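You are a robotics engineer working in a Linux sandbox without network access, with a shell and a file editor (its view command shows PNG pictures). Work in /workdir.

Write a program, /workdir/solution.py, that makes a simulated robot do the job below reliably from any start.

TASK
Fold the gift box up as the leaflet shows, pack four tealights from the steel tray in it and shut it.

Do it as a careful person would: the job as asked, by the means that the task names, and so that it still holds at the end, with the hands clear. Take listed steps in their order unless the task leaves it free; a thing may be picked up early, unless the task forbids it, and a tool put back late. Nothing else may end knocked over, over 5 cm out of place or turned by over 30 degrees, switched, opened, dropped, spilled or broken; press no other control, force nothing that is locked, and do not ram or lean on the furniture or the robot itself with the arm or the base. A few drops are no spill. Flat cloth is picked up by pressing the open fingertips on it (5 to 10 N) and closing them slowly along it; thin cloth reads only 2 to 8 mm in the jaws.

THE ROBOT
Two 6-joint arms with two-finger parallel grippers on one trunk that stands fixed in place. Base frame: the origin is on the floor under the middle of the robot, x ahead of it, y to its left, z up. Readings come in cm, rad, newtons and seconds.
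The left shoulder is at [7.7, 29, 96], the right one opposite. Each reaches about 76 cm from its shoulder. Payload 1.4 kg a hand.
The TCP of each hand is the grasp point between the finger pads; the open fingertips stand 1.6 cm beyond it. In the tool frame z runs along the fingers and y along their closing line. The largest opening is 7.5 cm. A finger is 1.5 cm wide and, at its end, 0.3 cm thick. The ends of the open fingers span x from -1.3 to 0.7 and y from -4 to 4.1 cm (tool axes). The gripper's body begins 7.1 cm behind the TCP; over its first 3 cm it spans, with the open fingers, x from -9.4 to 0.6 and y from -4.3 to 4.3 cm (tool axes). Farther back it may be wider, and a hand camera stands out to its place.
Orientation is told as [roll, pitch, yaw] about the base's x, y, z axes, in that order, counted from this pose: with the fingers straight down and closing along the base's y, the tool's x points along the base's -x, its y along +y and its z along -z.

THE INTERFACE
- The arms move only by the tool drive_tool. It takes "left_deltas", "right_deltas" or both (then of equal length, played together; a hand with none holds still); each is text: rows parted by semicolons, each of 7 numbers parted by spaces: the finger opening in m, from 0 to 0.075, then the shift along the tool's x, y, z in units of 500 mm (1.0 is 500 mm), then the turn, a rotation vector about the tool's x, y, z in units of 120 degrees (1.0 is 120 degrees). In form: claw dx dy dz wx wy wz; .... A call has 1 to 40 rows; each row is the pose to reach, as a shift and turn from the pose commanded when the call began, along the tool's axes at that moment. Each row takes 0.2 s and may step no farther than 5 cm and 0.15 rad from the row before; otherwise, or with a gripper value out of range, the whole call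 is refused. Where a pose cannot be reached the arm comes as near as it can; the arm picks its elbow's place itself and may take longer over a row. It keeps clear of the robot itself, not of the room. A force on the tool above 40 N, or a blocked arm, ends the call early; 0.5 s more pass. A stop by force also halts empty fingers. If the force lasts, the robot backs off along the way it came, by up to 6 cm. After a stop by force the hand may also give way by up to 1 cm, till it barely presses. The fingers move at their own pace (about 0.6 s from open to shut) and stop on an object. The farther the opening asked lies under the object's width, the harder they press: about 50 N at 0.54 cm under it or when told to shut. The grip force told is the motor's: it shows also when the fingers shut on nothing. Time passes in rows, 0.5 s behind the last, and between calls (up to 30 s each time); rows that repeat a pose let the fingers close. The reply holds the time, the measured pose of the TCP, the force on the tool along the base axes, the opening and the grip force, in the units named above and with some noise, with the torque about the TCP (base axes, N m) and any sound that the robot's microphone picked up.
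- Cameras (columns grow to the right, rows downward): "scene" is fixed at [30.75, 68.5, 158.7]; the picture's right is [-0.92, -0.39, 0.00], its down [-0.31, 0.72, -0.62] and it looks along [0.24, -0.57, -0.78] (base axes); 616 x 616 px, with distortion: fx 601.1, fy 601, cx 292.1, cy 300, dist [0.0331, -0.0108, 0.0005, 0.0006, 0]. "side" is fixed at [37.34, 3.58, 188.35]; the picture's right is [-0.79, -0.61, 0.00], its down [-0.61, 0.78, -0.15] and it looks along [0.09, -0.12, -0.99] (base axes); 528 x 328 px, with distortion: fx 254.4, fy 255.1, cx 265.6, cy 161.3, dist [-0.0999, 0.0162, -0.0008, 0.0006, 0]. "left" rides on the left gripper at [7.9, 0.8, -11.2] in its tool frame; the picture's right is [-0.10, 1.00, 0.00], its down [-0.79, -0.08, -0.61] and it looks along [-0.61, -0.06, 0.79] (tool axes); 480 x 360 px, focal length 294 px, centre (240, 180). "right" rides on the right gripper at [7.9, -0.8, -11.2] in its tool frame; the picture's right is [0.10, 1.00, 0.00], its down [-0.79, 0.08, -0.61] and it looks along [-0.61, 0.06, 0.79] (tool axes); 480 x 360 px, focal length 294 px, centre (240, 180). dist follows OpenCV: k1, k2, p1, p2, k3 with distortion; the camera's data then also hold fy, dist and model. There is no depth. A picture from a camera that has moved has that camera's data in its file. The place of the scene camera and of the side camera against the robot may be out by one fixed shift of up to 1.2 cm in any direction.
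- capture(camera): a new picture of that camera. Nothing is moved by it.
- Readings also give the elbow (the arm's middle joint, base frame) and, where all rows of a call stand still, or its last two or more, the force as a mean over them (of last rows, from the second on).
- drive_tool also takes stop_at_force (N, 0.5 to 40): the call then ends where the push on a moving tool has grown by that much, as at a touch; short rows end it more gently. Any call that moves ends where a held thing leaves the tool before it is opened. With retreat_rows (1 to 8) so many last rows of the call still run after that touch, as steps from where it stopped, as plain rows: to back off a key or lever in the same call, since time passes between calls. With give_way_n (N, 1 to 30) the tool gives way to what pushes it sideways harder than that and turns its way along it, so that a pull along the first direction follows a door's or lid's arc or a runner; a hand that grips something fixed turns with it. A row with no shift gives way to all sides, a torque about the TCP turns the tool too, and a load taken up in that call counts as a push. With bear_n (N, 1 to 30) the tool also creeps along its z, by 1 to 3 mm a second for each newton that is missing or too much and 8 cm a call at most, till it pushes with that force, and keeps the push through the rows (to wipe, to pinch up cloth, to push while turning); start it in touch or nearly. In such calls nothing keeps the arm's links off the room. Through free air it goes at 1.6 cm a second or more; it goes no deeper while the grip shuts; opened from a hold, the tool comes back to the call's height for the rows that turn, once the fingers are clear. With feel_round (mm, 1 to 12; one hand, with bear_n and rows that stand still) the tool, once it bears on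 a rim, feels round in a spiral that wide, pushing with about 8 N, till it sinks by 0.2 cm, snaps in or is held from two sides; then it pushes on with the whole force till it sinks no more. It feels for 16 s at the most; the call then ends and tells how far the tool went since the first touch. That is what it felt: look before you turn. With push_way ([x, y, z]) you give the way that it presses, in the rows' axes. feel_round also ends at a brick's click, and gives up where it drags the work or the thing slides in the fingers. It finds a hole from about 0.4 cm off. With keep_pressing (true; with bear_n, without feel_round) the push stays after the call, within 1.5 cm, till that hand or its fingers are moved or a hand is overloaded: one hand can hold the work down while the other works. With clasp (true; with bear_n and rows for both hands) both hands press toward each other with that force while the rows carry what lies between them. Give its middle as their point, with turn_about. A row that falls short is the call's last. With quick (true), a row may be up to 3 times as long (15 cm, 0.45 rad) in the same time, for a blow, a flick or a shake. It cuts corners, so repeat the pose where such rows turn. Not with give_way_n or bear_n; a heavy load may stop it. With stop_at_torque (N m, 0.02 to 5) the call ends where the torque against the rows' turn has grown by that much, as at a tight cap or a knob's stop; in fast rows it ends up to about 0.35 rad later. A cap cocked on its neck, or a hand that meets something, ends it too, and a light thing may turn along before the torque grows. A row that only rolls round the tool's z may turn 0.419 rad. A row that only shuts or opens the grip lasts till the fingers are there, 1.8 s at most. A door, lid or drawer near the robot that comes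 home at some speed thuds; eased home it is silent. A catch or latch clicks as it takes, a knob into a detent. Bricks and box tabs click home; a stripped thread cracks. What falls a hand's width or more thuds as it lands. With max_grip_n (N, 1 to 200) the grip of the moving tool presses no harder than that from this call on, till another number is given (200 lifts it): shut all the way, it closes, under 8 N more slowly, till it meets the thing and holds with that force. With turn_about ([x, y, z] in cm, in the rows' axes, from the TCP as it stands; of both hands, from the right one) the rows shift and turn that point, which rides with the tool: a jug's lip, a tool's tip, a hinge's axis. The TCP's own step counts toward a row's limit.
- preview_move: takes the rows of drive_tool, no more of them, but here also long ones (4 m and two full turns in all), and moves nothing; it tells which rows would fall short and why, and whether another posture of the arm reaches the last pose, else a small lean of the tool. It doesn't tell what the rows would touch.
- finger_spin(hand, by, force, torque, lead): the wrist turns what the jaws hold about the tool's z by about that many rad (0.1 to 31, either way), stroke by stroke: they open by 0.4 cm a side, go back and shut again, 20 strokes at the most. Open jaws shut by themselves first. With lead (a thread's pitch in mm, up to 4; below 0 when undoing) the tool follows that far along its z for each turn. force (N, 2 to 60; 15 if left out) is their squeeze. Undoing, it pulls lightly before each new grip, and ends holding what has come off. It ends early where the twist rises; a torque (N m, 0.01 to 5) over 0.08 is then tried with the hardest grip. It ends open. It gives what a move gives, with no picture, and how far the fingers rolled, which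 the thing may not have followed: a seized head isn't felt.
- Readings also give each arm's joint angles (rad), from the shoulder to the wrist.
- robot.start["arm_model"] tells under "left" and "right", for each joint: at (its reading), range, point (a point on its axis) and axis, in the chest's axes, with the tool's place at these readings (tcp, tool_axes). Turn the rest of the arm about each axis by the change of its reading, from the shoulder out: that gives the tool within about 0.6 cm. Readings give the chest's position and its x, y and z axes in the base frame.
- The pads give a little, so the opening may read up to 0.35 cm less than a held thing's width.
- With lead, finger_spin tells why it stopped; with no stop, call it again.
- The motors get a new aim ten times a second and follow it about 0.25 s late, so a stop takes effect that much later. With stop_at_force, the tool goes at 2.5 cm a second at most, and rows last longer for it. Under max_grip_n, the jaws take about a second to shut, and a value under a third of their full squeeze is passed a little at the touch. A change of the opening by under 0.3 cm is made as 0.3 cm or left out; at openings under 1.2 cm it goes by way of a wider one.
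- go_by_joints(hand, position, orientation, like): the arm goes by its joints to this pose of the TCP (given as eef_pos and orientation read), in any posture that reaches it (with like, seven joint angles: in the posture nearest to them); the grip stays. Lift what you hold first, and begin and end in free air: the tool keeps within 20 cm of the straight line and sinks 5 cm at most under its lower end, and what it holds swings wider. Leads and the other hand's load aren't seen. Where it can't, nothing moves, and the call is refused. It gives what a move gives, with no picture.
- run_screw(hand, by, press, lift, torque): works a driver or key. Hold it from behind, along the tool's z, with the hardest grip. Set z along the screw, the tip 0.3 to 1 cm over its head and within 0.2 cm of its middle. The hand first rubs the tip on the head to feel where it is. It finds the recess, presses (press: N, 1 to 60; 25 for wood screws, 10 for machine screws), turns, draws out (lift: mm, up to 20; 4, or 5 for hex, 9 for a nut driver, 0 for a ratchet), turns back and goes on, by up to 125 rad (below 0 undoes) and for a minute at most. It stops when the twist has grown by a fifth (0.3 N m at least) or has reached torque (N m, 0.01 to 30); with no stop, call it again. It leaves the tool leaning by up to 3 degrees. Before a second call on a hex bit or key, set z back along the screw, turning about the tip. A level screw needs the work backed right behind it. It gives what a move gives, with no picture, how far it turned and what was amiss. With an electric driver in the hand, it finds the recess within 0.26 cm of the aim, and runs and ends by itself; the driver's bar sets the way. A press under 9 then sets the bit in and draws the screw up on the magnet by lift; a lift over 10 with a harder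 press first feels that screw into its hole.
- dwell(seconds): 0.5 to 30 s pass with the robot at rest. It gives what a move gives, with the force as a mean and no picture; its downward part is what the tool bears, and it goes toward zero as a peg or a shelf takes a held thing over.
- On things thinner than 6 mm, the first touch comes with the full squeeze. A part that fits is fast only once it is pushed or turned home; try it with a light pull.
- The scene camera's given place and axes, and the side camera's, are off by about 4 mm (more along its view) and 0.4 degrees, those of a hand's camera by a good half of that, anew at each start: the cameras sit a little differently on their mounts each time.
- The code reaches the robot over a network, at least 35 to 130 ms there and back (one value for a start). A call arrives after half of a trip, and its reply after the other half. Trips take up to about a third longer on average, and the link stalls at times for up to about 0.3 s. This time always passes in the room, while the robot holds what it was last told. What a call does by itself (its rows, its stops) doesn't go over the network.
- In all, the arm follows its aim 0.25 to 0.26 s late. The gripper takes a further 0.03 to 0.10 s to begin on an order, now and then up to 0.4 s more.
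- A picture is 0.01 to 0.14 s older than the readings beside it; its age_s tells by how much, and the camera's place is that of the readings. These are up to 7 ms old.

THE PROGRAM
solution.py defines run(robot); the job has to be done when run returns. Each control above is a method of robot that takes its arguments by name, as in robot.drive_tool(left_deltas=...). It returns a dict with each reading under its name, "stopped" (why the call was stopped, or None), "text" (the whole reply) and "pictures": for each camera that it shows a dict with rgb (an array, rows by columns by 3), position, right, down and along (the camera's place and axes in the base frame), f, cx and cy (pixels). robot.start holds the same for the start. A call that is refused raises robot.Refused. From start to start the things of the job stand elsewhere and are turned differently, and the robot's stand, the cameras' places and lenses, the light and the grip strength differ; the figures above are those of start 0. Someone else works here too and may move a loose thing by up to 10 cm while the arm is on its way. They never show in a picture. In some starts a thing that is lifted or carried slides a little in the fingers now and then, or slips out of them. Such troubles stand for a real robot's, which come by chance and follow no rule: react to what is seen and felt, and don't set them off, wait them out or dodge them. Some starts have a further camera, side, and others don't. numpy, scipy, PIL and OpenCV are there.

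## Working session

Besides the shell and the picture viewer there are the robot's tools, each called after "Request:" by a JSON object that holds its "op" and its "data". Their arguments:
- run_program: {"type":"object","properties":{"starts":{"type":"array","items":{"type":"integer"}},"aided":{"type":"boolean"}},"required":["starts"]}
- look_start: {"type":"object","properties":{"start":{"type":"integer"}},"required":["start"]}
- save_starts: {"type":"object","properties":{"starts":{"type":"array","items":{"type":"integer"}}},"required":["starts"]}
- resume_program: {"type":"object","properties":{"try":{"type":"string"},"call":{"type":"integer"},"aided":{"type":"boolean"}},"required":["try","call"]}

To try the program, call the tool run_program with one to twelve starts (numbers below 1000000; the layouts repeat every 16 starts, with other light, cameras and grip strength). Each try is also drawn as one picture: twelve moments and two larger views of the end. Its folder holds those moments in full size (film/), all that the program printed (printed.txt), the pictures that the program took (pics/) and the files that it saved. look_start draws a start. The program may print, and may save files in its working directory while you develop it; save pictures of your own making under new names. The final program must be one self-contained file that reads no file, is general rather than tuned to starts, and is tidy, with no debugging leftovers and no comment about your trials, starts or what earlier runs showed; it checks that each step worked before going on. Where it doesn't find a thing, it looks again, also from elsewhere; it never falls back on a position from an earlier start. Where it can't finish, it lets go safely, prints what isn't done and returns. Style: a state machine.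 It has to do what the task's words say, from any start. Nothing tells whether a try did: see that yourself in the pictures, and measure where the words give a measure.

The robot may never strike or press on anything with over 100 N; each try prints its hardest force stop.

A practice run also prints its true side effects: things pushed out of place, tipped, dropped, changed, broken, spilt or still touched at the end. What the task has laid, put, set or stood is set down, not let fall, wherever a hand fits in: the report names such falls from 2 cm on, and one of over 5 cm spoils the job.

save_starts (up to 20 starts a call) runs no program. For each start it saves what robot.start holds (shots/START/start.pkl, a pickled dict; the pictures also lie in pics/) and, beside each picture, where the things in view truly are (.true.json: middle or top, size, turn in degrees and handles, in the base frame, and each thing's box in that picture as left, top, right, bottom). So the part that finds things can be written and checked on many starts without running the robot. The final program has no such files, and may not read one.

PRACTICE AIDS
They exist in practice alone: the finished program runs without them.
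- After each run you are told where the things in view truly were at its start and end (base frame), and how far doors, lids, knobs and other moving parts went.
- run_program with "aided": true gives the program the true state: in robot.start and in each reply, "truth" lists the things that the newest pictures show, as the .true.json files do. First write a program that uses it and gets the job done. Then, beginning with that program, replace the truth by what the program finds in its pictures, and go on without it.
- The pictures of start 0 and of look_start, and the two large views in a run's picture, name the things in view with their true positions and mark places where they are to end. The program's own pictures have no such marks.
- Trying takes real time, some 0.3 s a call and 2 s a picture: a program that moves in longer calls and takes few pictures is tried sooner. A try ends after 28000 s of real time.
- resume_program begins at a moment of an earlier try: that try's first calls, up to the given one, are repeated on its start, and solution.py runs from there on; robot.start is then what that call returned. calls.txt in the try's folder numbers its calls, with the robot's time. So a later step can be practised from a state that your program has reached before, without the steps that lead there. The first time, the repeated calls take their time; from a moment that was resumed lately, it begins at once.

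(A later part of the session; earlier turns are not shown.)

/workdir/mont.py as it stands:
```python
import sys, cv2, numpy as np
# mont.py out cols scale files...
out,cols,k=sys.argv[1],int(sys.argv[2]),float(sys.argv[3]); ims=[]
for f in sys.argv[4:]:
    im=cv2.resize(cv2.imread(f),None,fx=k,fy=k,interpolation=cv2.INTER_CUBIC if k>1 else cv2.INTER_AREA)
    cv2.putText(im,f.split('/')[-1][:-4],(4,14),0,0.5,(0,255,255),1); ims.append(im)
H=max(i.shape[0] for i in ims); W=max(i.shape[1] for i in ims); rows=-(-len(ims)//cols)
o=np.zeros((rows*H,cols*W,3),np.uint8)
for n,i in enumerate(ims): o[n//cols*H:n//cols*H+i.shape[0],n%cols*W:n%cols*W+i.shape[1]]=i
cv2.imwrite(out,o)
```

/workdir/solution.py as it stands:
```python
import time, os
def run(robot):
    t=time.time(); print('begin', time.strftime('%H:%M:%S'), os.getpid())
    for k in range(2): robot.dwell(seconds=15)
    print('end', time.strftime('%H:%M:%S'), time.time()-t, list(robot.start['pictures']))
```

Request:
{"op": "run_program", "data": {"starts": [0,1,2,3], "aided": true}}

```text
start 0: the program ran to its end; ended at 31 s after 2 calls; force stops 0; side effects: none; picture: runs/063_start0/film.png
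truly, at the start (base frame, cm): gift box middle [52.7, 27.2, 74.1], turned -170.0 degrees; tealight middle [52.4, -17.1, 75.4], turned 69.0 degrees; gift box inside top [52.7, 27.1, 74.3], turned -170.0 degrees; tealight middle [53.8, -26.0, 75.4], turned 29.0 degrees; tealight middle [44.3, -18.4, 75.4], turned 49.0 degrees; tealight middle [45.7, -27.3, 75.4], turned 9.0 degrees; gift box right back ear middle [44.3, 14.5, 74.1], turned to 0.0 degrees (shut 90.0, open 0.0); gift box right lid wing middle [47.3, 3.9, 74.1], turned to 0.0 degrees (shut 90.0, open 0.0); gift box right side middle [42.3, 25.3, 74.1], turned to 0.0 degrees (shut 90.0, open 0.0); gift box back wall middle [54.7, 16.4, 74.1], turned to -0.0 degrees (shut 90.0, open 0.0); leaflet middle [48.0, -64.4, 125.3], turned -180.0 degrees; gift box lid middle [56.6, 6.0, 74.1], turned to 0.0 degrees (shut 90.0, open 0.0); gift box right front ear middle [40.3, 36.4, 74.1], turned to -0.0 degrees (shut 90.0, open 0.0); gift box lid flap middle [58.5, -3.9, 74.1], turned to 0.0 degrees (shut 90.0, open 0.0); gift box front wall middle [50.7, 38.1, 74.1], turned to -0.0 degrees (shut 90.0, open 0.0); gift box left back ear middle [65.1, 18.3, 74.1], turned to 0.0 degrees (shut 90.0, open 0.0)
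truly, at the end (base frame, cm): gift box middle [52.7, 27.2, 74.1], turned -170.0 degrees; tealight middle [52.4, -17.1, 75.4], turned 69.0 degrees; gift box inside top [52.7, 27.1, 74.3], turned -170.0 degrees; tealight middle [53.8, -26.0, 75.4], turned 29.0 degrees; tealight middle [44.3, -18.4, 75.4], turned 49.0 degrees; tealight middle [45.7, -27.3, 75.4], turned 9.0 degrees; gift box right back ear middle [44.3, 14.5, 74.1], turned to 0.0 degrees (shut 90.0, open 0.0); gift box right lid wing middle [47.3, 3.9, 74.1], turned to 0.0 degrees (shut 90.0, open 0.0); gift box right side middle [42.3, 25.3, 74.1], turned to 0.0 degrees (shut 90.0, open 0.0); gift box back wall middle [54.7, 16.4, 74.1], turned to -0.0 degrees (shut 90.0, open 0.0); leaflet middle [48.0, -64.4, 125.3], turned -180.0 degrees; gift box lid middle [56.6, 6.0, 74.1], turned to 0.0 degrees (shut 90.0, open 0.0); gift box right front ear middle [40.3, 36.4, 74.1], turned to -0.0 degrees (shut 90.0, open 0.0); gift box lid flap middle [58.5, -3.9, 74.1], turned to 0.0 degrees (shut 90.0, open 0.0); gift box front wall middle [50.7, 38.1, 74.1], turned to -0.0 degrees (shut 90.0, open 0.0); gift box left back ear middle [65.1, 18.3, 74.1], turned to 0.0 degrees (shut 90.0, open 0.0)
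truly, parts that move: gift box right back ear turns from 90 (shut) to 0 (open) degrees: 0 at the start, 0 to 0 on the way, 0 at the end; gift box right lid wing turns from 90 (shut) to 0 (open) degrees: 0 at the start, 0 to 0 on the way, 0 at the end; gift box right side turns from 90 (shut) to 0 (open) degrees: 0 at the start, 0 to 0 on the way, 0 at the end; gift box back wall turns from 90 (shut) to 0 (open) degrees: -0 at the start, -0 to -0 on the way, -0 at the end; gift box lid turns from 90 (shut) to 0 (open) degrees: 0 at the start, 0 to 0 on the way, 0 at the end; gift box right front ear turns from 90 (shut) to 0 (open) degrees: -0 at the start, -0 to -0 on the way, -0 at the end; gift box lid flap turns from 90 (shut) to 0 (open) degrees: 0 at the start, 0 to 0 on the way, 0 at the end; gift box front wall turns from 90 (shut) to 0 (open) degrees: -0 at the start, -0 to -0 on the way, -0 at the end
begin 14:31:24 8910
end 14:31:43 18.72577428817749 ['scene', 'right', 'left', 'side']

start 1: the program ran to its end; ended at 31 s after 2 calls; force stops 0; side effects: none; picture: runs/063_start1/film.png
truly, at the start (base frame, cm): gift box middle [45.3, 37.7, 74.1], turned 176.0 degrees; tealight middle [41.4, -8.0, 75.4], turned -127.0 degrees; gift box inside top [45.3, 37.5, 74.3], turned 176.0 degrees; tealight middle [48.6, -13.4, 75.4], turned -87.0 degrees; tealight middle [36.5, -14.6, 75.4], turned -107.0 degrees; tealight middle [43.7, -20.0, 75.4], turned -67.0 degrees; gift box right lid wing middle [34.3, 16.4, 74.1], turned to 0.0 degrees (shut 90.0, open 0.0); gift box right back ear middle [34.1, 27.4, 74.1], turned to 0.0 degrees (shut 90.0, open 0.0); gift box lid middle [43.9, 16.1, 74.1], turned to 0.0 degrees (shut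 90.0, open 0.0); gift box lid flap middle [43.2, 6.0, 74.1], turned to 0.0 degrees (shut 90.0, open 0.0); gift box back wall middle [44.6, 26.6, 74.1], turned to -0.0 degrees (shut 90.0, open 0.0); steel tray middle [42.6, -14.0, 74.6], turned 53.0 degrees; gift box left lid wing middle [53.4, 15.1, 74.1], turned to 0.0 degrees (shut 90.0, open 0.0); gift box right side middle [34.8, 38.4, 74.1], turned to 0.0 degrees (shut 90.0, open 0.0); gift box left back ear middle [55.1, 26.0, 74.1], turned to 0.0 degrees (shut 90.0, open 0.0); gift box left side middle [55.9, 36.9, 74.1], turned to 0.0 degrees (shut 90.0, open 0.0)
truly, at the end (base frame, cm): gift box middle [45.3, 37.7, 74.1], turned 176.0 degrees; tealight middle [41.4, -8.0, 75.4], turned -127.0 degrees; gift box inside top [45.3, 37.5, 74.3], turned 176.0 degrees; tealight middle [48.6, -13.4, 75.4], turned -87.0 degrees; tealight middle [36.5, -14.6, 75.4], turned -107.0 degrees; tealight middle [43.7, -20.0, 75.4], turned -67.0 degrees; gift box right lid wing middle [34.3, 16.4, 74.1], turned to 0.0 degrees (shut 90.0, open 0.0); gift box right back ear middle [34.1, 27.4, 74.1], turned to 0.0 degrees (shut 90.0, open 0.0); gift box lid middle [43.9, 16.1, 74.1], turned to 0.0 degrees (shut 90.0, open 0.0); gift box lid flap middle [43.2, 6.0, 74.1], turned to 0.0 degrees (shut 90.0, open 0.0); gift box back wall middle [44.6, 26.6, 74.1], turned to -0.0 degrees (shut 90.0, open 0.0); steel tray middle [42.6, -14.0, 74.6], turned 53.0 degrees; gift box left lid wing middle [53.4, 15.1, 74.1], turned to 0.0 degrees (shut 90.0, open 0.0); gift box right side middle [34.8, 38.4, 74.1], turned to 0.0 degrees (shut 90.0, open 0.0); gift box left back ear middle [55.1, 26.0, 74.1], turned to 0.0 degrees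 (shut 90.0, open 0.0); gift box left side middle [55.9, 36.9, 74.1], turned to 0.0 degrees (shut 90.0, open 0.0)
truly, parts that move: gift box right lid wing turns from 90 (shut) to 0 (open) degrees: 0 at the start, 0 to 0 on the way, 0 at the end; gift box right back ear turns from 90 (shut) to 0 (open) degrees: 0 at the start, 0 to 0 on the way, 0 at the end; gift box lid turns from 90 (shut) to 0 (open) degrees: 0 at the start, 0 to 0 on the way, 0 at the end; gift box lid flap turns from 90 (shut) to 0 (open) degrees: 0 at the start, 0 to 0 on the way, 0 at the end; gift box back wall turns from 90 (shut) to 0 (open) degrees: -0 at the start, -0 to -0 on the way, -0 at the end; gift box left lid wing turns from 90 (shut) to 0 (open) degrees: 0 at the start, 0 to 0 on the way, 0 at the end; gift box right side turns from 90 (shut) to 0 (open) degrees: 0 at the start, 0 to 0 on the way, 0 at the end; gift box left back ear turns from 90 (shut) to 0 (open) degrees: 0 at the start, 0 to 0 on the way, 0 at the end
begin 14:31:24 8889
end 14:31:42 18.50140953063965 ['scene', 'right', 'left', 'side']

start 2: the program ran to its end; ended at 31 s after 2 calls; force stops 0; side effects: none; picture: runs/063_start2/film.png
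truly, at the start (base frame, cm): gift box middle [32.5, 18.7, 74.1], turned 6.0 degrees; tealight middle [30.2, -35.4, 75.4], turned 116.0 degrees; gift box inside top [32.5, 18.9, 74.3], turned 6.0 degrees; tealight middle [38.9, -37.6, 75.4], turned 76.0 degrees; tealight middle [40.9, -29.6, 75.4], turned 96.0 degrees; tealight middle [32.2, -27.4, 75.4], turned 136.0 degrees; steel tray middle [35.5, -32.5, 74.6], turned -104.0 degrees; gift box inner wall middle [34.3, 2.3, 74.1], turned to 0.0 degrees (shut 90.0, open 0.0); gift box left front ear middle [23.3, 6.4, 74.1], turned to -0.0 degrees (shut 90.0, open 0.0); gift box wall top middle [34.0, 5.0, 74.1], turned to -0.0 degrees (shut 90.0, open 0.0); gift box front wall middle [33.7, 7.7, 74.1], turned to -0.0 degrees (shut 90.0, open 0.0); gift box left side middle [22.0, 17.6, 74.1], turned to -0.0 degrees (shut 90.0, open 0.0); gift box right front ear middle [44.3, 8.7, 74.1], turned to -0.0 degrees (shut 90.0, open 0.0); gift box right side middle [43.0, 19.9, 74.1], turned to 0.0 degrees (shut 90.0, open 0.0); leaflet middle [61.3, 8.7, 87.3], turned -106.0 degrees; gift box left back ear middle [20.8, 28.5, 74.1], turned to 0.0 degrees (shut 90.0, open 0.0)
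truly, at the end (base frame, cm): gift box middle [32.5, 18.7, 74.1], turned 6.0 degrees; tealight middle [30.2, -35.4, 75.4], turned 116.0 degrees; gift box inside top [32.5, 18.9, 74.3], turned 6.0 degrees; tealight middle [38.9, -37.6, 75.4], turned 76.0 degrees; tealight middle [40.9, -29.6, 75.4], turned 96.0 degrees; tealight middle [32.2, -27.4, 75.4], turned 136.0 degrees; steel tray middle [35.5, -32.5, 74.6], turned -104.0 degrees; gift box inner wall middle [34.3, 2.3, 74.1], turned to 0.0 degrees (shut 90.0, open 0.0); gift box left front ear middle [23.3, 6.4, 74.1], turned to -0.0 degrees (shut 90.0, open 0.0); gift box wall top middle [34.0, 5.0, 74.1], turned to -0.0 degrees (shut 90.0, open 0.0); gift box front wall middle [33.7, 7.7, 74.1], turned to -0.0 degrees (shut 90.0, open 0.0); gift box left side middle [22.0, 17.6, 74.1], turned to -0.0 degrees (shut 90.0, open 0.0); gift box right front ear middle [44.3, 8.7, 74.1], turned to -0.0 degrees (shut 90.0, open 0.0); gift box right side middle [43.0, 19.9, 74.1], turned to 0.0 degrees (shut 90.0, open 0.0); leaflet middle [61.3, 8.7, 87.3], turned -106.0 degrees; gift box left back ear middle [20.8, 28.5, 74.1], turned to 0.0 degrees (shut 90.0, open 0.0)
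truly, parts that move: gift box inner wall turns from 90 (shut) to 0 (open) degrees: 0 at the start, 0 to 0 on the way, 0 at the end; gift box left front ear turns from 90 (shut) to 0 (open) degrees: -0 at the start, -0 to -0 on the way, -0 at the end; gift box wall top turns from 90 (shut) to 0 (open) degrees: -0 at the start, -0 to -0 on the way, -0 at the end; gift box front wall turns from 90 (shut) to 0 (open) degrees: -0 at the start, -0 to -0 on the way, -0 at the end; gift box left side turns from 90 (shut) to 0 (open) degrees: -0 at the start, -0 to -0 on the way, -0 at the end; gift box right front ear turns from 90 (shut) to 0 (open) degrees: -0 at the start, -0 to -0 on the way, -0 at the end; gift box right side turns from 90 (shut) to 0 (open) degrees: 0 at the start, 0 to 0 on the way, 0 at the end; gift box left back ear turns from 90 (shut) to 0 (open) degrees: 0 at the start, 0 to 0 on the way, 0 at the end
begin 14:31:24 8905
end 14:31:42 18.222453594207764 ['scene', 'right', 'left', 'side']

start 3: the program ran to its end; ended at 31 s after 2 calls; force stops 0; side effects: none; picture: runs/063_start3/film.png
truly, at the start (base frame, cm): gift box middle [32.5, 29.7, 74.1], turned 166.0 degrees; tealight middle [37.1, -18.6, 75.4], turned 175.0 degrees; gift box inside top [32.5, 29.6, 74.3], turned 166.0 degrees; tealight middle [33.2, -26.7, 75.4], turned -145.0 degrees; tealight middle [40.6, -30.2, 75.4], turned -165.0 degrees; tealight middle [44.5, -22.1, 75.4], turned 155.0 degrees; steel tray middle [38.8, -24.4, 74.6], turned -25.0 degrees; gift box lid middle [27.3, 8.7, 74.1], turned to -0.0 degrees (shut 90.0, open 0.0); gift box left lid wing middle [36.5, 6.1, 74.1], turned to 0.0 degrees (shut 90.0, open 0.0); gift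 box back wall middle [29.9, 19.0, 74.1], turned to -0.0 degrees (shut 90.0, open 0.0); gift box left back ear middle [40.1, 16.5, 74.1], turned to 0.0 degrees (shut 90.0, open 0.0); gift box lid flap middle [24.9, -1.0, 74.1], turned to 0.0 degrees (shut 90.0, open 0.0); gift box right lid wing middle [18.0, 10.7, 74.1], turned to 0.0 degrees (shut 90.0, open 0.0); gift box right back ear middle [19.6, 21.6, 74.1], turned to 0.0 degrees (shut 90.0, open 0.0); gift box left side middle [42.8, 27.2, 74.1], turned to -0.0 degrees (shut 90.0, open 0.0); gift box right side middle [22.3, 32.3, 74.1], turned to -0.0 degrees (shut 90.0, open 0.0)
truly, at the end (base frame, cm): gift box middle [32.5, 29.7, 74.1], turned 166.0 degrees; tealight middle [37.1, -18.6, 75.4], turned 175.0 degrees; gift box inside top [32.5, 29.6, 74.3], turned 166.0 degrees; tealight middle [33.2, -26.7, 75.4], turned -145.0 degrees; tealight middle [40.6, -30.2, 75.4], turned -165.0 degrees; tealight middle [44.5, -22.1, 75.4], turned 155.0 degrees; steel tray middle [38.8, -24.4, 74.6], turned -25.0 degrees; gift box lid middle [27.3, 8.7, 74.1], turned to -0.0 degrees (shut 90.0, open 0.0); gift box left lid wing middle [36.5, 6.1, 74.1], turned to 0.0 degrees (shut 90.0, open 0.0); gift box back wall middle [29.9, 19.0, 74.1], turned to -0.0 degrees (shut 90.0, open 0.0); gift box left back ear middle [40.1, 16.5, 74.1], turned to 0.0 degrees (shut 90.0, open 0.0); gift box lid flap middle [24.9, -1.0, 74.1], turned to 0.0 degrees (shut 90.0, open 0.0); gift box right lid wing middle [18.0, 10.7, 74.1], turned to 0.0 degrees (shut 90.0, open 0.0); gift box right back ear middle [19.6, 21.6, 74.1], turned to 0.0 degrees (shut 90.0, open 0.0); gift box left side middle [42.8, 27.2, 74.1], turned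 to -0.0 degrees (shut 90.0, open 0.0); gift box right side middle [22.3, 32.3, 74.1], turned to -0.0 degrees (shut 90.0, open 0.0)
truly, parts that move: gift box lid turns from 90 (shut) to 0 (open) degrees: -0 at the start, -0 to -0 on the way, -0 at the end; gift box left lid wing turns from 90 (shut) to 0 (open) degrees: 0 at the start, 0 to 0 on the way, 0 at the end; gift box back wall turns from 90 (shut) to 0 (open) degrees: -0 at the start, -0 to -0 on the way, -0 at the end; gift box left back ear turns from 90 (shut) to 0 (open) degrees: 0 at the start, 0 to 0 on the way, 0 at the end; gift box lid flap turns from 90 (shut) to 0 (open) degrees: 0 at the start, 0 to 0 on the way, 0 at the end; gift box right lid wing turns from 90 (shut) to 0 (open) degrees: 0 at the start, 0 to 0 on the way, 0 at the end; gift box right back ear turns from 90 (shut) to 0 (open) degrees: 0 at the start, 0 to 0 on the way, 0 at the end; gift box left side turns from 90 (shut) to 0 (open) degrees: -0 at the start, -0 to -0 on the way, -0 at the end
begin 14:31:24 8897
end 14:31:42 18.032140731811523 ['scene', 'right', 'left', 'side']
```

```bash
cd /workdir; for d in $(ls -d runs/*|tail -4); do cat $d/printed.txt | head -3; done
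```

```text
begin 14:31:24 8910
end 14:31:43 18.72577428817749 ['scene', 'right', 'left', 'side']
begin 14:31:24 8889
end 14:31:42 18.50140953063965 ['scene', 'right', 'left', 'side']
begin 14:31:24 8905
end 14:31:42 18.222453594207764 ['scene', 'right', 'left', 'side']
begin 14:31:24 8897
end 14:31:42 18.032140731811523 ['scene', 'right', 'left', 'side']
```

```bash
cd /workdir; ls runs/038_start4 | head -20; for n in 037 038 039 040 041; do echo "== $n"; cut -c1-200 runs/${n}_start4/log.txt | sed 's/s+=[0-9]*?* //; s/s-=[0-9]*?* //' | tail -n 28; done
```

```text
calls.txt
film
film.png
fit_298_left.png
fit_313_left.png
log.txt
nudged.pkl
pass1.pkl
pics
printed.txt
solution.py
== 037
[235] air l tip 3.9,-12.4,7.1 err 0.3,-0.0,-0.1 g4.0 N0 | be+=-8 fe+=-8 | 41.6 11.6 180
[236] air l tip 2.0,-8.0,7.3 err 0.0,0.1,0.1 g4.0 N0 | be+=-8 fe+=-8 | 41.6 11.6 180
[237] air l tip 5.8,-4.9,7.1 err 0.1,-0.0,-0.1 g0.0 N44 | be+=-8 fe+=-8 | 41.6 11.6 180
[241] e [0.2 0.3 0.4] l tip 5.8,-12.9,1.1 err 0.5,0.2,-0.1 g4.0 N0 | be+=-8 fe+=9 | 41.6 11.6 180
[242] e [0.7 0.2 0.4] l tip 4.5,-12.5,1.0 err 0.9,-0.1,-0.2 g4.0 N0 | be+=-8 fe+=28 | 41.6 11.7 180
[243] e [ 1.  -0.1  0.3] l tip 2.9,-11.1,1.1 err 0.4,-0.2,-0.1 g4.0 N1 | be+=-8 fe+=61 | 41.6 11.7 180
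[244] e [ 1.  -0.2  0.2] l tip 2.0,-9.2,1.2 err -0.0,-0.1,0.0 g4.0 N0 | be+=-8 fe+=90 | 41.6 11.7 180
[245] e [ 0.7 -0.4 -0.4] l tip 2.6,-7.2,1.5 err -0.7,-0.0,0.3 g1.6 N0 | be+=-8 fe+=110 | 41.6 11.7 180
[246] e [ 0.2 -0.2 -0.2] l tip 3.9,-5.7,1.3 err -0.8,0.3,0.1 g0.0 N40 | be+=-8 fe+=130 | 41.6 11.7 180
[247] e [ 0.  -0.1 -0.2] l tip 5.4,-4.8,1.2 err -0.3,0.1,0.0 g0.0 N41 | be+=-8 fe+=151 | 41.6 11.7 180
[248] e [-0.2 -0.1 -0.2] l tip 5.4,-4.8,1.2 err -0.3,0.1,0.0 g0.0 N41 | be+=-8 fe+=151 | 41.6 11.7 180
[250] rest l tip 3.6,-7.0,9.0 err -0.0,0.1,-0.2 g1.0 N0 | be+=-8 fe+=82 | 41.6 11.7 180
[253] look left  61/74 box [42.61 11.87] -179.5 table 74.01 | s+=81~2 fe+=81~1 be+=-8~2 s-=84~1
[258] e [-0.3  0.1  1.2] l tip -5.4,-13.3,0.7 err -0.1,-0.1,-0.5 g4.0 N0 | fe-=15 be+=-8 fe+=82 | 41.7 11.7 180
[259] e [-0.4  0.   1.9] l tip -3.6,-12.5,0.9 err 0.1,-0.1,-0.3 g4.0 N0 | fe-=41 be+=-8 fe+=82 | 41.7 11.7 180
[260] e [-0.4 -0.1  2. ] l tip -2.5,-11.1,1.1 err 0.1,-0.2,-0.1 g4.0 N1 | fe-=64 be+=-8 fe+=82 | 41.7 11.7 180
[261] e [-0.3 -0.2  2.1] l tip -2.0,-9.2,1.1 err 0.1,-0.1,-0.1 g4.0 N0 | fe-=90 be+=-8 fe+=82 | 41.7 11.7 180
[262] e [ 0.1 -0.5  0.8] l tip -3.2,-7.6,1.6 err 0.3,-0.1,0.4 g1.6 N0 | fe-=111 be+=-8 fe+=82 | 41.7 11.7 180
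[263] e [ 0.7 -0.4  1.3] l tip -4.0,-6.2,0.4 err 1.2,-0.1,-0.6 g0.0 N42 | fe-=124 be+=-8 fe+=82 | 41.7 11.8 180
[264] e [ 1.  -0.   1.5] l tip -5.7,-4.9,0.9 err 0.7,0.4,-0.2 g0.0 N43 | fe-=144 be+=-8 fe+=82 | 41.7 11.8 180
[265] e [1.3 0.3 1.6] l tip -5.8,-4.9,0.9 err 0.6,0.3,-0.2 g0.0 N42 | fe-=144 be+=-8 fe+=82 | 41.7 11.8 180
[267] rest l tip -3.8,-7.5,8.9 err 0.1,-0.2,-0.3 g1.0 N0 | fe-=76 be+=-8 fe+=82 | 41.7 11.8 180
CHECKPOINT ears call 267
[269] look left  92/116 box [42.38 12.49] -180.3 table 74.01 | s+=81~2 fe+=81~1 be+=-8~2 s-=68~2 fe-=76~1
[271] look left  67/110 box [42.53 12.46] -180.1 table 74.01 | s+=81~2 fe+=82~1 be+=-8~2 s-=67~2 fe-=77~1
rim yaw 90 a0 0 d 1.64: down 0(g7.48 N0 t-2 x1.5 P18) catch 0(g6.53 N13 t-2 x1.5 P23) 10(g6.46 N10 t6 x1.5 P28) 29(g6.22 N11 t19 x1.5 P29) 39(g5.58 N4 t28 x1.2 P29) 
   -> rest inner=5 fe-=76 be+=-8 fe+=82 41.8 11.8 180
CHECKPOINT nick call 282
== 038
[285] n [-0.4 -0.2  1.4] l tip -6.5,-2.2,2.5 err -0.2,-0.2,-0.7 g3.9 N0 | inner=5? fe-=76 be+=-8 fe+=81 | 41.8 11.9 180
[286] n [-1.2 -0.4  2.6] l tip -6.3,-2.1,2.7 err -0.7,-0.1,-0.5 g3.9 N1 | inner=5? fe-=76 be+=-8 fe+=81 | 41.8 11.9 180
[289] nudged l tip -8.0,-1.9,8.6 err -0.1,0.1,-0.4 g3.9 N0 | inner=5? fe-=76 be+=-8 fe+=81 | 41.8 11.9 180
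[292] n [ 0.3 -0.1 -0.3] l tip 6.8,-2.3,3.2 err 0.4,-0.3,0.0 g3.9 N0 | inner=5? fe-=76 be+=-8 fe+=81 | 41.8 11.9 180
[293] n [ 0.6 -0.3 -0.6] l tip 6.1,-2.3,3.3 err 0.4,-0.3,0.1 g3.9 N1 | inner=5? fe-=76 be+=-8 fe+=81 | 41.8 11.9 180
[296] nudged l tip 7.6,-2.0,9.0 err -0.3,-0.0,0.0 g3.9 N0 | inner=5? fe-=76 be+=-8 fe+=81 | 41.8 11.9 180
[298] look left  67/83 box [42.58 12.36] -179.5 table 74.01 | inner=6~2 s+=86~2 fe+=81~2 be+=-8~2 s-=85~1 fe-=76~1
CHECKPOINT nudged call 298
[300] down l tip 0.2,-18.0,3.0 err 0.2,-0.0,-0.3 g7.5 N0 | inner=5 fe-=76 fe+=81 | 41.8 12.0 180
[301] in [ 0.  -1.5 -0.3] l tip -0.1,-16.9,3.1 err -0.1,-0.9,-0.2 g7.5 N0 | inner=5 fe-=76 fe+=81 | 41.8 12.0 180
[302] in [-0.2 -2.5 -0.4] l tip -0.3,-15.4,3.1 err -0.3,-0.6,-0.2 g7.5 N0 | inner=6 fe-=76 fe+=81 | 41.8 12.0 180
[303] 15 18 [0.1 1.  0.9] l tip 0.2,-14.0,5.8 err 0.2,0.3,-0.4 g7.5 N0 | front=14 inner=12 fe-=76 fe+=81 rim=7 | 41.8 12.0 180
[304] 30 25 [0.3 1.  1.8] l tip 0.2,-13.2,7.7 err 0.2,-0.3,-0.7 g7.5 N0 | front=24 inner=13 fe-=76 fe+=81 rim=8 | 41.8 12.0 180 tilt 1
[305] 45 33 [0.5 0.9 1.9] l tip 0.2,-11.0,9.9 err 0.2,-0.1,-0.2 g7.5 N0 | front=46 inner=13 fe-=79 fe+=82 rim=8 | 41.9 12.0 180 tilt 1
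[306] 60 45 [0.7 0.2 1.7] l tip 0.0,-8.6,10.9 err 0.0,-0.3,-0.0 g7.5 N0 | front=67 inner=13 fe-=84 fe+=86 rim=8 | 41.9 12.0 180
[307] 68 56 [0.7 0.1 1.8] l tip 0.0,-6.7,10.7 err 0.0,-0.1,-0.2 g7.5 N0 | front=81 inner=13 fe-=87 fe+=88 rim=8 | 41.9 12.0 180
[308] 70 70 [ 0.5 -0.1  1.8] l tip -0.2,-5.8,10.3 err -0.2,-0.1,-0.1 g7.5 N0 | front=89 inner=12 fe-=90 fe+=90 rim=7 | 41.9 12.0 180
[309] 62 88 [ 0.3 -0.1  1.3] l tip -0.3,-5.9,10.1 err -0.3,0.1,0.4 g7.5 N0 | front=90 inner=12 fe-=90 fe+=90 rim=7 | 41.9 12.0 180
[310] 48 105 [-0.1  0.2  1.3] l tip -0.2,-6.7,9.0 err -0.2,0.2,0.1 g7.5 N0 | front=87 inner=9 fe-=89 fe+=89 rim=4 | 41.9 12.0 180
[313] look left  97/128 box [42.38 12.66] -179.9 table 74.00 | front=46~1 rim=2~2 inner=8~2 s+=83~2 fe+=82~2 be+=-8~2 s-=79~2 fe-=77~1
[313] rest l tip -0.3,-13.7,11.5 err -0.2,-0.1,0.1 g7.5 N0 | front=47 inner=8 fe-=77 fe+=82 rim=2 | 41.9 12.0 180
CHECKPOINT pass1 call 313
== 039
[318] 49 20 [-0.1  0.  -0.1] l tip -0.2,-16.8,8.5 err -0.2,0.0,0.1 g4.6 N0 | front=48 inner=8 fe-=77 be+=-8 fe+=82 rim=3 | 41.9 12.0 180
[319] 58 38 [-0.3 -0.2 -1.2] l tip -0.2,-14.4,9.7 err -0.2,-0.3,0.5 g4.5 N0 | front=61 inner=12 fe-=81 be+=-8 fe+=84 rim=6 | 41.9 12.0 180
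[320] 66 57 [ 0.1 -0.1 -1.2] l tip 0.4,-11.1,8.8 err 0.4,0.0,-0.0 g4.6 N0 | front=82 inner=15 fe-=87 be+=-8 fe+=88 rim=8 | 41.9 12.0 180
[321] 73 73 g4.5 [ 0.1 -0.7 -0.8] l tip 0.2,-9.8,7.6 err 0.2,-0.6,-0.1 g4.5 N0 | front=91 inner=14 fe-=92 be+=-8 fe+=93 rim=10 | 41.9 12.0 180
[322] 79 88 g4.5 [ 0.3 -1.8 -2.1] l tip 0.2,-9.1,6.6 err 0.2,-1.0,0.5 g4.5 N0 | front=93 inner=20 fe-=105 be+=-8 fe+=114 rim=19 | 41.9 12.0 180
[323] 83 102 g4.2 [ 0.6 -3.1 -3.9] l tip 0.3,-8.1,5.1 err 0.3,-0.8,0.6 g4.2 N0 | front=94 inner=20 fe-=108 be+=-8 fe+=122 rim=46 | 41.9 12.0 180
[324] 85 120 g3.9 [ 0.7 -3.1 -5.1] l tip 0.3,-7.7,4.7 err 0.3,-0.6,1.3 g3.9 N0 | front=94 inner=20 fe-=114 be+=-8 fe+=118 rim=57 | 41.9 12.0 180
[325] 87 138 g3.3 [ 0.6 -2.3 -5.5] l tip 0.2,-7.5,4.8 err 0.2,-0.2,2.3 g3.3 N0 | front=93 inner=20 fe-=115 be+=-8 fe+=117 rim=60 | 41.9 12.0 180
[326] 88 156 g2.4 [ 0.5 -1.3 -5.8] l tip 0.3,-7.1,4.9 err 0.3,0.5,3.1 g2.4 N0 | front=93 inner=20 fe-=115 be+=-8 fe+=118 rim=62 | 41.9 12.0 180
[327] 89 170 g1.6 [ 0.4 -0.5 -6. ] l tip 0.3,-6.9,4.9 err 0.3,1.1,3.4 g1.7 N3 | front=92 inner=17 fe-=115 be+=-8 fe+=118 rim=66 | 41.9 12.0 180
[328] squeezed l tip 0.2,-7.0,4.9 err 0.2,1.2,3.3 g0.0 N46 | front=92 inner=9 fe-=116 be+=-8 fe+=117 rim=74 | 41.9 12.0 180
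[329] push [ 0.4 -0.1 -6. ] l tip 0.2,-7.0,4.9 err 0.2,1.1,3.3 g0.0 N45 | front=92 inner=9 fe-=116 be+=-8 fe+=117 rim=74 | 41.9 12.0 180
[330] push [ 0.4  0.1 -6. ] l tip 0.2,-7.0,4.9 err 0.2,1.0,3.3 g0.0 N45 | front=92 inner=9 fe-=116 be+=-8 fe+=117 rim=74 | 41.9 12.0 180
[332] look left  65/91 box [42.54 12.34] -179.9 table 74.00 | front=73~2 rim=45~2 inner=9~2 s+=85~2 fe+=87~2 be+=-8~2 s-=84~1 fe-=87~2
[332] rest l tip 0.2,-9.0,8.8 err -0.0,-0.4,-0.2 g3.0 N0 | front=72 inner=9 fe-=87 be+=-8 fe+=87 rim=45 | 41.9 12.0 180
CHECKPOINT rolled call 332
== 040
[337] over l tip 0.1,-13.9,7.0 err 0.1,-0.1,-0.1 g3.5 N0 | front=53 inner=8 fe-=83 be+=-8 fe+=84 rim=40 | 41.9 12.0 180
[338] 76 56 [0.4 0.3 1. ] l tip 0.5,-8.8,6.0 err 0.5,-0.1,-0.7 g4.1 N0 | front=76 inner=9 fe-=87 be+=-8 fe+=87 rim=47 | 41.9 12.0 180
[339] 79 80 [0.8 0.4 1.1] l tip 0.4,-7.6,5.3 err 0.4,0.1,-0.0 g4.7 N1 | front=83 inner=11 fe-=88 be+=-8 fe+=88 rim=56 | 41.9 12.0 180
[340] 82 97 [1.  0.3 0.4] l tip 0.3,-7.1,4.8 err 0.3,0.2,0.3 g4.7 N1 | front=89 inner=15 fe-=96 be+=-8 fe+=95 rim=60 | 41.9 12.0 180
[341] 84 113 [ 1.3  0.3 -0.6] l tip 0.2,-6.8,4.2 err 0.2,0.3,0.5 g4.2 N1 | front=91 inner=22 fe-=98 be+=-8 fe+=98 rim=69 | 41.9 12.0 180
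[342] 85 130 [ 1.6  0.1 -2.5] l tip 0.3,-7.0,3.7 err 0.3,0.1,0.8 g3.7 N0 | front=91 inner=27 fe-=96 be+=-8 fe+=96 rim=78 | 41.9 12.0 180
[343] 86 147 [ 1.7  0.  -4.3] l tip 0.1,-7.3,2.9 err 0.1,0.2,0.7 g2.9 N1 | front=91 inner=30 fe-=91 be+=-8 fe+=92 rim=98 | 41.9 12.0 180
[344] 88 165 [ 1.7 -0.1 -5.7] l tip 0.1,-7.8,2.3 err 0.1,0.1,0.8 g2.0 N3 | front=90 inner=57 fe-=91 be+=-8 fe+=91 rim=98 | 41.9 12.0 180
[345] squeezed l tip 0.0,-7.7,2.3 err 0.0,0.7,0.6 g1.8 N56 | front=90 inner=60 fe-=90 be+=-8 fe+=90 rim=98 | 41.9 12.0 180
[346] push [ 1.6  0.3 -5.8] l tip 0.1,-7.8,2.2 err 0.0,0.5,0.5 g1.8 N56 | front=90 inner=60 fe-=90 be+=-8 fe+=90 rim=98 | 41.9 12.0 180
[347] push [ 1.4  0.5 -5.8] l tip 0.1,-7.8,2.2 err 0.0,0.5,0.5 g1.8 N55 | front=89 inner=60 fe-=90 be+=-8 fe+=90 rim=98 | 41.9 12.0 180
[349] look left  72/124 box [42.64 12.43] -179.9 table 74.00 | front=52~1 rim=55~2 inner=31~2 s+=86~2 fe+=84~2 be+=-8~2 s-=83~2 fe-=83~2
[349] rest l tip 0.3,-8.0,8.7 err 0.2,0.2,-0.3 g3.0 N0 | front=53 inner=31 fe-=83 be+=-8 fe+=84 rim=55 | 42.0 12.0 180
CHECKPOINT rolled call 349
== 041
[352] over l tip 0.0,-11.4,6.0 err 0.0,0.2,-0.0 g5.8 N0 | front=53 inner=31 fe-=83 be+=-8 fe+=84 rim=55 | 42.0 12.0 180
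[353] 76 94 [ 0.5 -0.1  0.7] l tip 0.5,-7.9,3.6 err 0.5,-0.3,-0.6 g5.2 N0 | front=69 inner=35 fe-=94 be+=-8 fe+=86 rim=68 | 42.0 12.0 180
[354] 79 80 [0.8 0.1 2.1] l tip 0.5,-8.0,4.4 err 0.5,-0.3,-0.9 g4.6 N0 | front=69 inner=34 fe-=86 be+=-8 fe+=87 rim=63 | 42.0 12.0 180
[355] 82 97 [ 1.  -0.1  2.1] l tip 0.2,-7.4,4.4 err 0.2,-0.1,-0.1 g4.6 N1 | front=77 inner=35 fe-=88 be+=-8 fe+=88 rim=63 | 42.0 12.0 180
[356] 84 113 [1.1 0.1 1.8] l tip 0.1,-6.9,3.8 err 0.1,0.2,0.1 g4.3 N1 | front=86 inner=39 fe-=96 be+=-8 fe+=93 rim=65 | 42.0 12.0 180
[357] 85 130 [ 1.2 -0.1  0.5] l tip 0.0,-7.1,3.5 err 0.0,0.1,0.6 g3.7 N0 | front=86 inner=43 fe-=90 be+=-8 fe+=90 rim=73 | 42.0 12.0 180
[358] deep [ 1.3 -0.1 -0.8] l tip -0.0,-7.2,2.5 err -0.0,0.1,0.6 g3.2 N1 | front=87 inner=48 fe-=89 be+=-8 fe+=89 rim=87 | 42.0 12.0 180
[359] deep [ 1.1  0.1 -0.5] l tip -0.2,-7.2,1.0 err -0.2,0.2,-0.1 g3.2 N2 | front=88 inner=59 fe-=90 be+=-8 fe+=90 rim=90 | 42.0 12.0 180
[360] deep [ 0.9  0.2 -0.9] l tip -0.4,-7.1,0.6 err -0.4,0.2,0.2 g3.2 N1 | front=88 inner=58 fe-=90 be+=-8 fe+=90 rim=94 | 42.0 12.0 180
[361] deep [ 0.6  0.3 -1. ] l tip -0.5,-7.1,0.5 err -0.5,0.2,0.1 g3.2 N1 | front=88 inner=57 fe-=90 be+=-8 fe+=90 rim=94 | 42.0 12.0 180
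[362] close l tip -0.3,-7.5,0.5 err -0.3,0.0,0.1 g2.4 N1 | front=88 inner=81 fe-=90 be+=-8 fe+=90 rim=81 | 42.0 12.0 180
   [363] !! ['stopped in row 2 (left hand): the held thing left the tool; the commanded pose is now the measured one']
[364] close l tip -0.4,-8.1,0.5 err -0.4,-0.2,0.1 g1.8 N0 | front=90 inner=101 fe-=90 be+=-8 fe+=90 rim=78 | 42.0 12.0 179
[365] close l tip -0.3,-8.1,0.5 err -0.3,0.0,0.1 g1.2 N0 | front=90 inner=101 fe-=90 be+=-8 fe+=90 rim=78 | 42.0 12.0 179
[366] close l tip -0.4,-8.3,0.4 err -0.4,0.4,0.1 g0.8 N58 | front=90 inner=101 fe-=90 be+=-8 fe+=90 rim=79 | 42.0 12.0 179
[367] push [-0.1  0.2 -0. ] l tip -0.2,-8.1,0.4 err -0.2,0.2,0.0 g0.8 N59 | front=90 inner=101 fe-=90 be+=-8 fe+=90 rim=79 | 42.0 12.0 179
[368] push [-0.3  0.3 -0.2] l tip -0.2,-8.1,0.4 err -0.2,0.2,0.1 g0.8 N59 | front=90 inner=101 fe-=90 be+=-8 fe+=90 rim=79 | 42.0 12.0 179
[370] look left  113/146 box [42.7  12.38] -180.1 table 74.00 | front=89~1 rim=79~2 inner=100~2 s+=89~2 fe+=90~2 be+=-8~2 s-=89~2 fe-=90~2
[370] rest l tip 0.3,-8.2,8.8 err 0.2,0.1,-0.2 g3.0 N0 | front=90 inner=100 fe-=90 be+=-8 fe+=90 rim=80 | 42.0 12.0 179
CHECKPOINT rolled call 370
```

```bash
cd /workdir; grep -il "drag" runs/*/solution.py | head; for n in 001 002 003 004 005 006; do echo "== $n"; d=$(ls -d runs/${n}_*|head -1); wc -l $d/solution.py; grep -n -i "drag\|slide" $d/solution.py | head -5; done; for n in 033 042 043 044; do echo "== $n"; cat runs/${n}_start4/solution.py | cut -c1-220 | head -30; done; df -h /workdir | tail -1; du -sh runs; free -m
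```

```text
runs/024_start4/solution.py
runs/043_start4/solution.py
runs/044_start4/solution.py
== 001
== 002
== 003
27 runs/003_start0/solution.py
== 004
20 runs/004_start9/solution.py
== 005
25 runs/005_start4/solution.py
== 006
22 runs/006_start10/solution.py
== 033
import sys; sys.path.insert(0,'/workdir')
from ex import *
def run(robot):
    _,b=restore('/workdir/runs/032_start4/end.pkl',robot); x=X(b)
    for name,target in (('side+',160),('side-',152)):
        yaw=x.goto(L,name,0)
        flatten(x,L,name,0,4.75,yaw,target)
    carry(x,L,'side-',(42,11,180))
    save(None,b,'carried')
    b.move(L,Stop(b.belief.box@pose(attitude(180),[0,-8,14]),speed=4))
    x.hold(R,(0,18),attitude(230,-10))
    b.swing(L,b.belief.box@pose(attitude(-90),[0,-9,12]))
    x.ear(L,'front ear+',step=4)
    x.ear(L,'front ear-',step=4)
    x.unhold(R)
    save(None,b,'ears')
    yaw=x.goto(L,'rim',0)
    for k in range(5):
        if k: x.pinch(L,'inner',0,4.75,yaw,d=3.6,tmax=38,end=160 if x.tot('rim')>25 else None,N=15,step=4,hold=0)
        else: x.pinch(L,'rim',0,5.36,yaw,top=55,tmax=40,step=3)
        save(None,b,'rim%d'%k)
        if x.tot('rim')>55: break
== 042
import sys; sys.path.insert(0,'/workdir')
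from ex import *
def run(robot):
    _,b=restore('/workdir/runs/041_start4/rolled.pkl',robot); x=X(b); be=b.belief
    b.robot.only=('be+','be-','back','lid','w+','w-','flap')
    grip_front(x,L)
    a=b.arms[R]; b.move(R,Stop(a.aimed_tip),Stop(pose(place=(0,-2,9))@a.aimed_tip))
    ear_b(x,R,'back ear+'); ear_b(x,R,'back ear-')
    save(None,b,'bears'); b.view('scene')
== 043
import sys; sys.path.insert(0,'/workdir')
from ex import *
def run(robot):
    _,b=restore('/workdir/runs/041_start4/rolled.pkl',robot); x=X(b); be=b.belief
    b.robot.only=('be+','be-','back','lid','w+','w-','flap')
    a=b.arms[R]; b.move(R,Stop(a.aimed_tip),Stop(pose(place=(0,-2,9))@a.aimed_tip))
    drag_tray(x,(36,-46))
    hold_at(x,R,pose(leaning(-45,-110,35),apply(be.box,[0,25,0.2])),18)
    ear_c(x,L,'back ear+'); ear_c(x,L,'back ear-')
    b.swing(L,Roll(b,L).F(0,(0.3,11))); x.cheat(0.3); look(b,L)
    a=b.arms[R]; b.move(R,Stop(a.aimed_tip),Stop(pose(place=(0,-2,9))@a.aimed_tip))
    save(None,b,'bears')
== 044
import sys; sys.path.insert(0,'/workdir')
from ex import *
def run(robot):
    _,b=restore('/workdir/runs/041_start4/rolled.pkl',robot); x=X(b); be=b.belief
    b.robot.only=('be+','be-','back','lid','w+','w-','flap')
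    grip_front(x,L)
    a=b.arms[R]; b.move(R,Stop(a.aimed_tip),Stop(pose(place=(0,-2,9))@a.aimed_tip))
    drag_tray(x,(36,-47))
    move_box(x,L,(40,3,180))
    ear_p(x,R,'back ear+'); ear_p(x,R,'back ear-')
    save(None,b,'bears')
    raise_panel(x,R,'wing+',22.5,4.01,160,84)
    raise_panel(x,R,'wing-',22.5,4.01,160,84)
    save(None,b,'wings')
    raise_panel(x,R,'flap',0,3.83,172,95)
    save(None,b,'flap')
/dev/vda        252G  2.1G   80G   3% /
616M	runs
               total        used        free      shared  buff/cache   available
Mem:            3984         213        3867          13          56        3771
Swap:              0           0           0ls: cannot access 'runs/001_*': No such file or directory
wc: /solution.py: No such file or directory
grep: /solution.py: No such file or directory
wc: runs/002_start2/solution.py: No such file or directory
grep: runs/002_start2/solution.py: No such file or directory
```

```bash
cd /workdir; python3 mont.py v/m.png 8 0.36 $(for i in $(seq 0 15); do ls shots/$i/pics/*scene.png; done) 2>&1 | tail -1; ls shots/0 shots/0/pics; ls runs/062_start4/pics | head -5; cat runs/062_start4/calls.txt | tail -3 | cut -c1-200
```

```text
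shots/0:
pics
start.pkl

shots/0/pics:
000_left.json
000_left.png
000_left.true.json
000_right.json
000_right.png
000_right.true.json
000_scene.json
000_scene.png
000_scene.true.json
000_side.json
000_side.png
000_side.true.json
754_right.json
754_right.png
767_right.json
767_right.png
772_scene.json
748 1259.1 s capture
749 1259.3 s capture
750 1259.4 s capture
```

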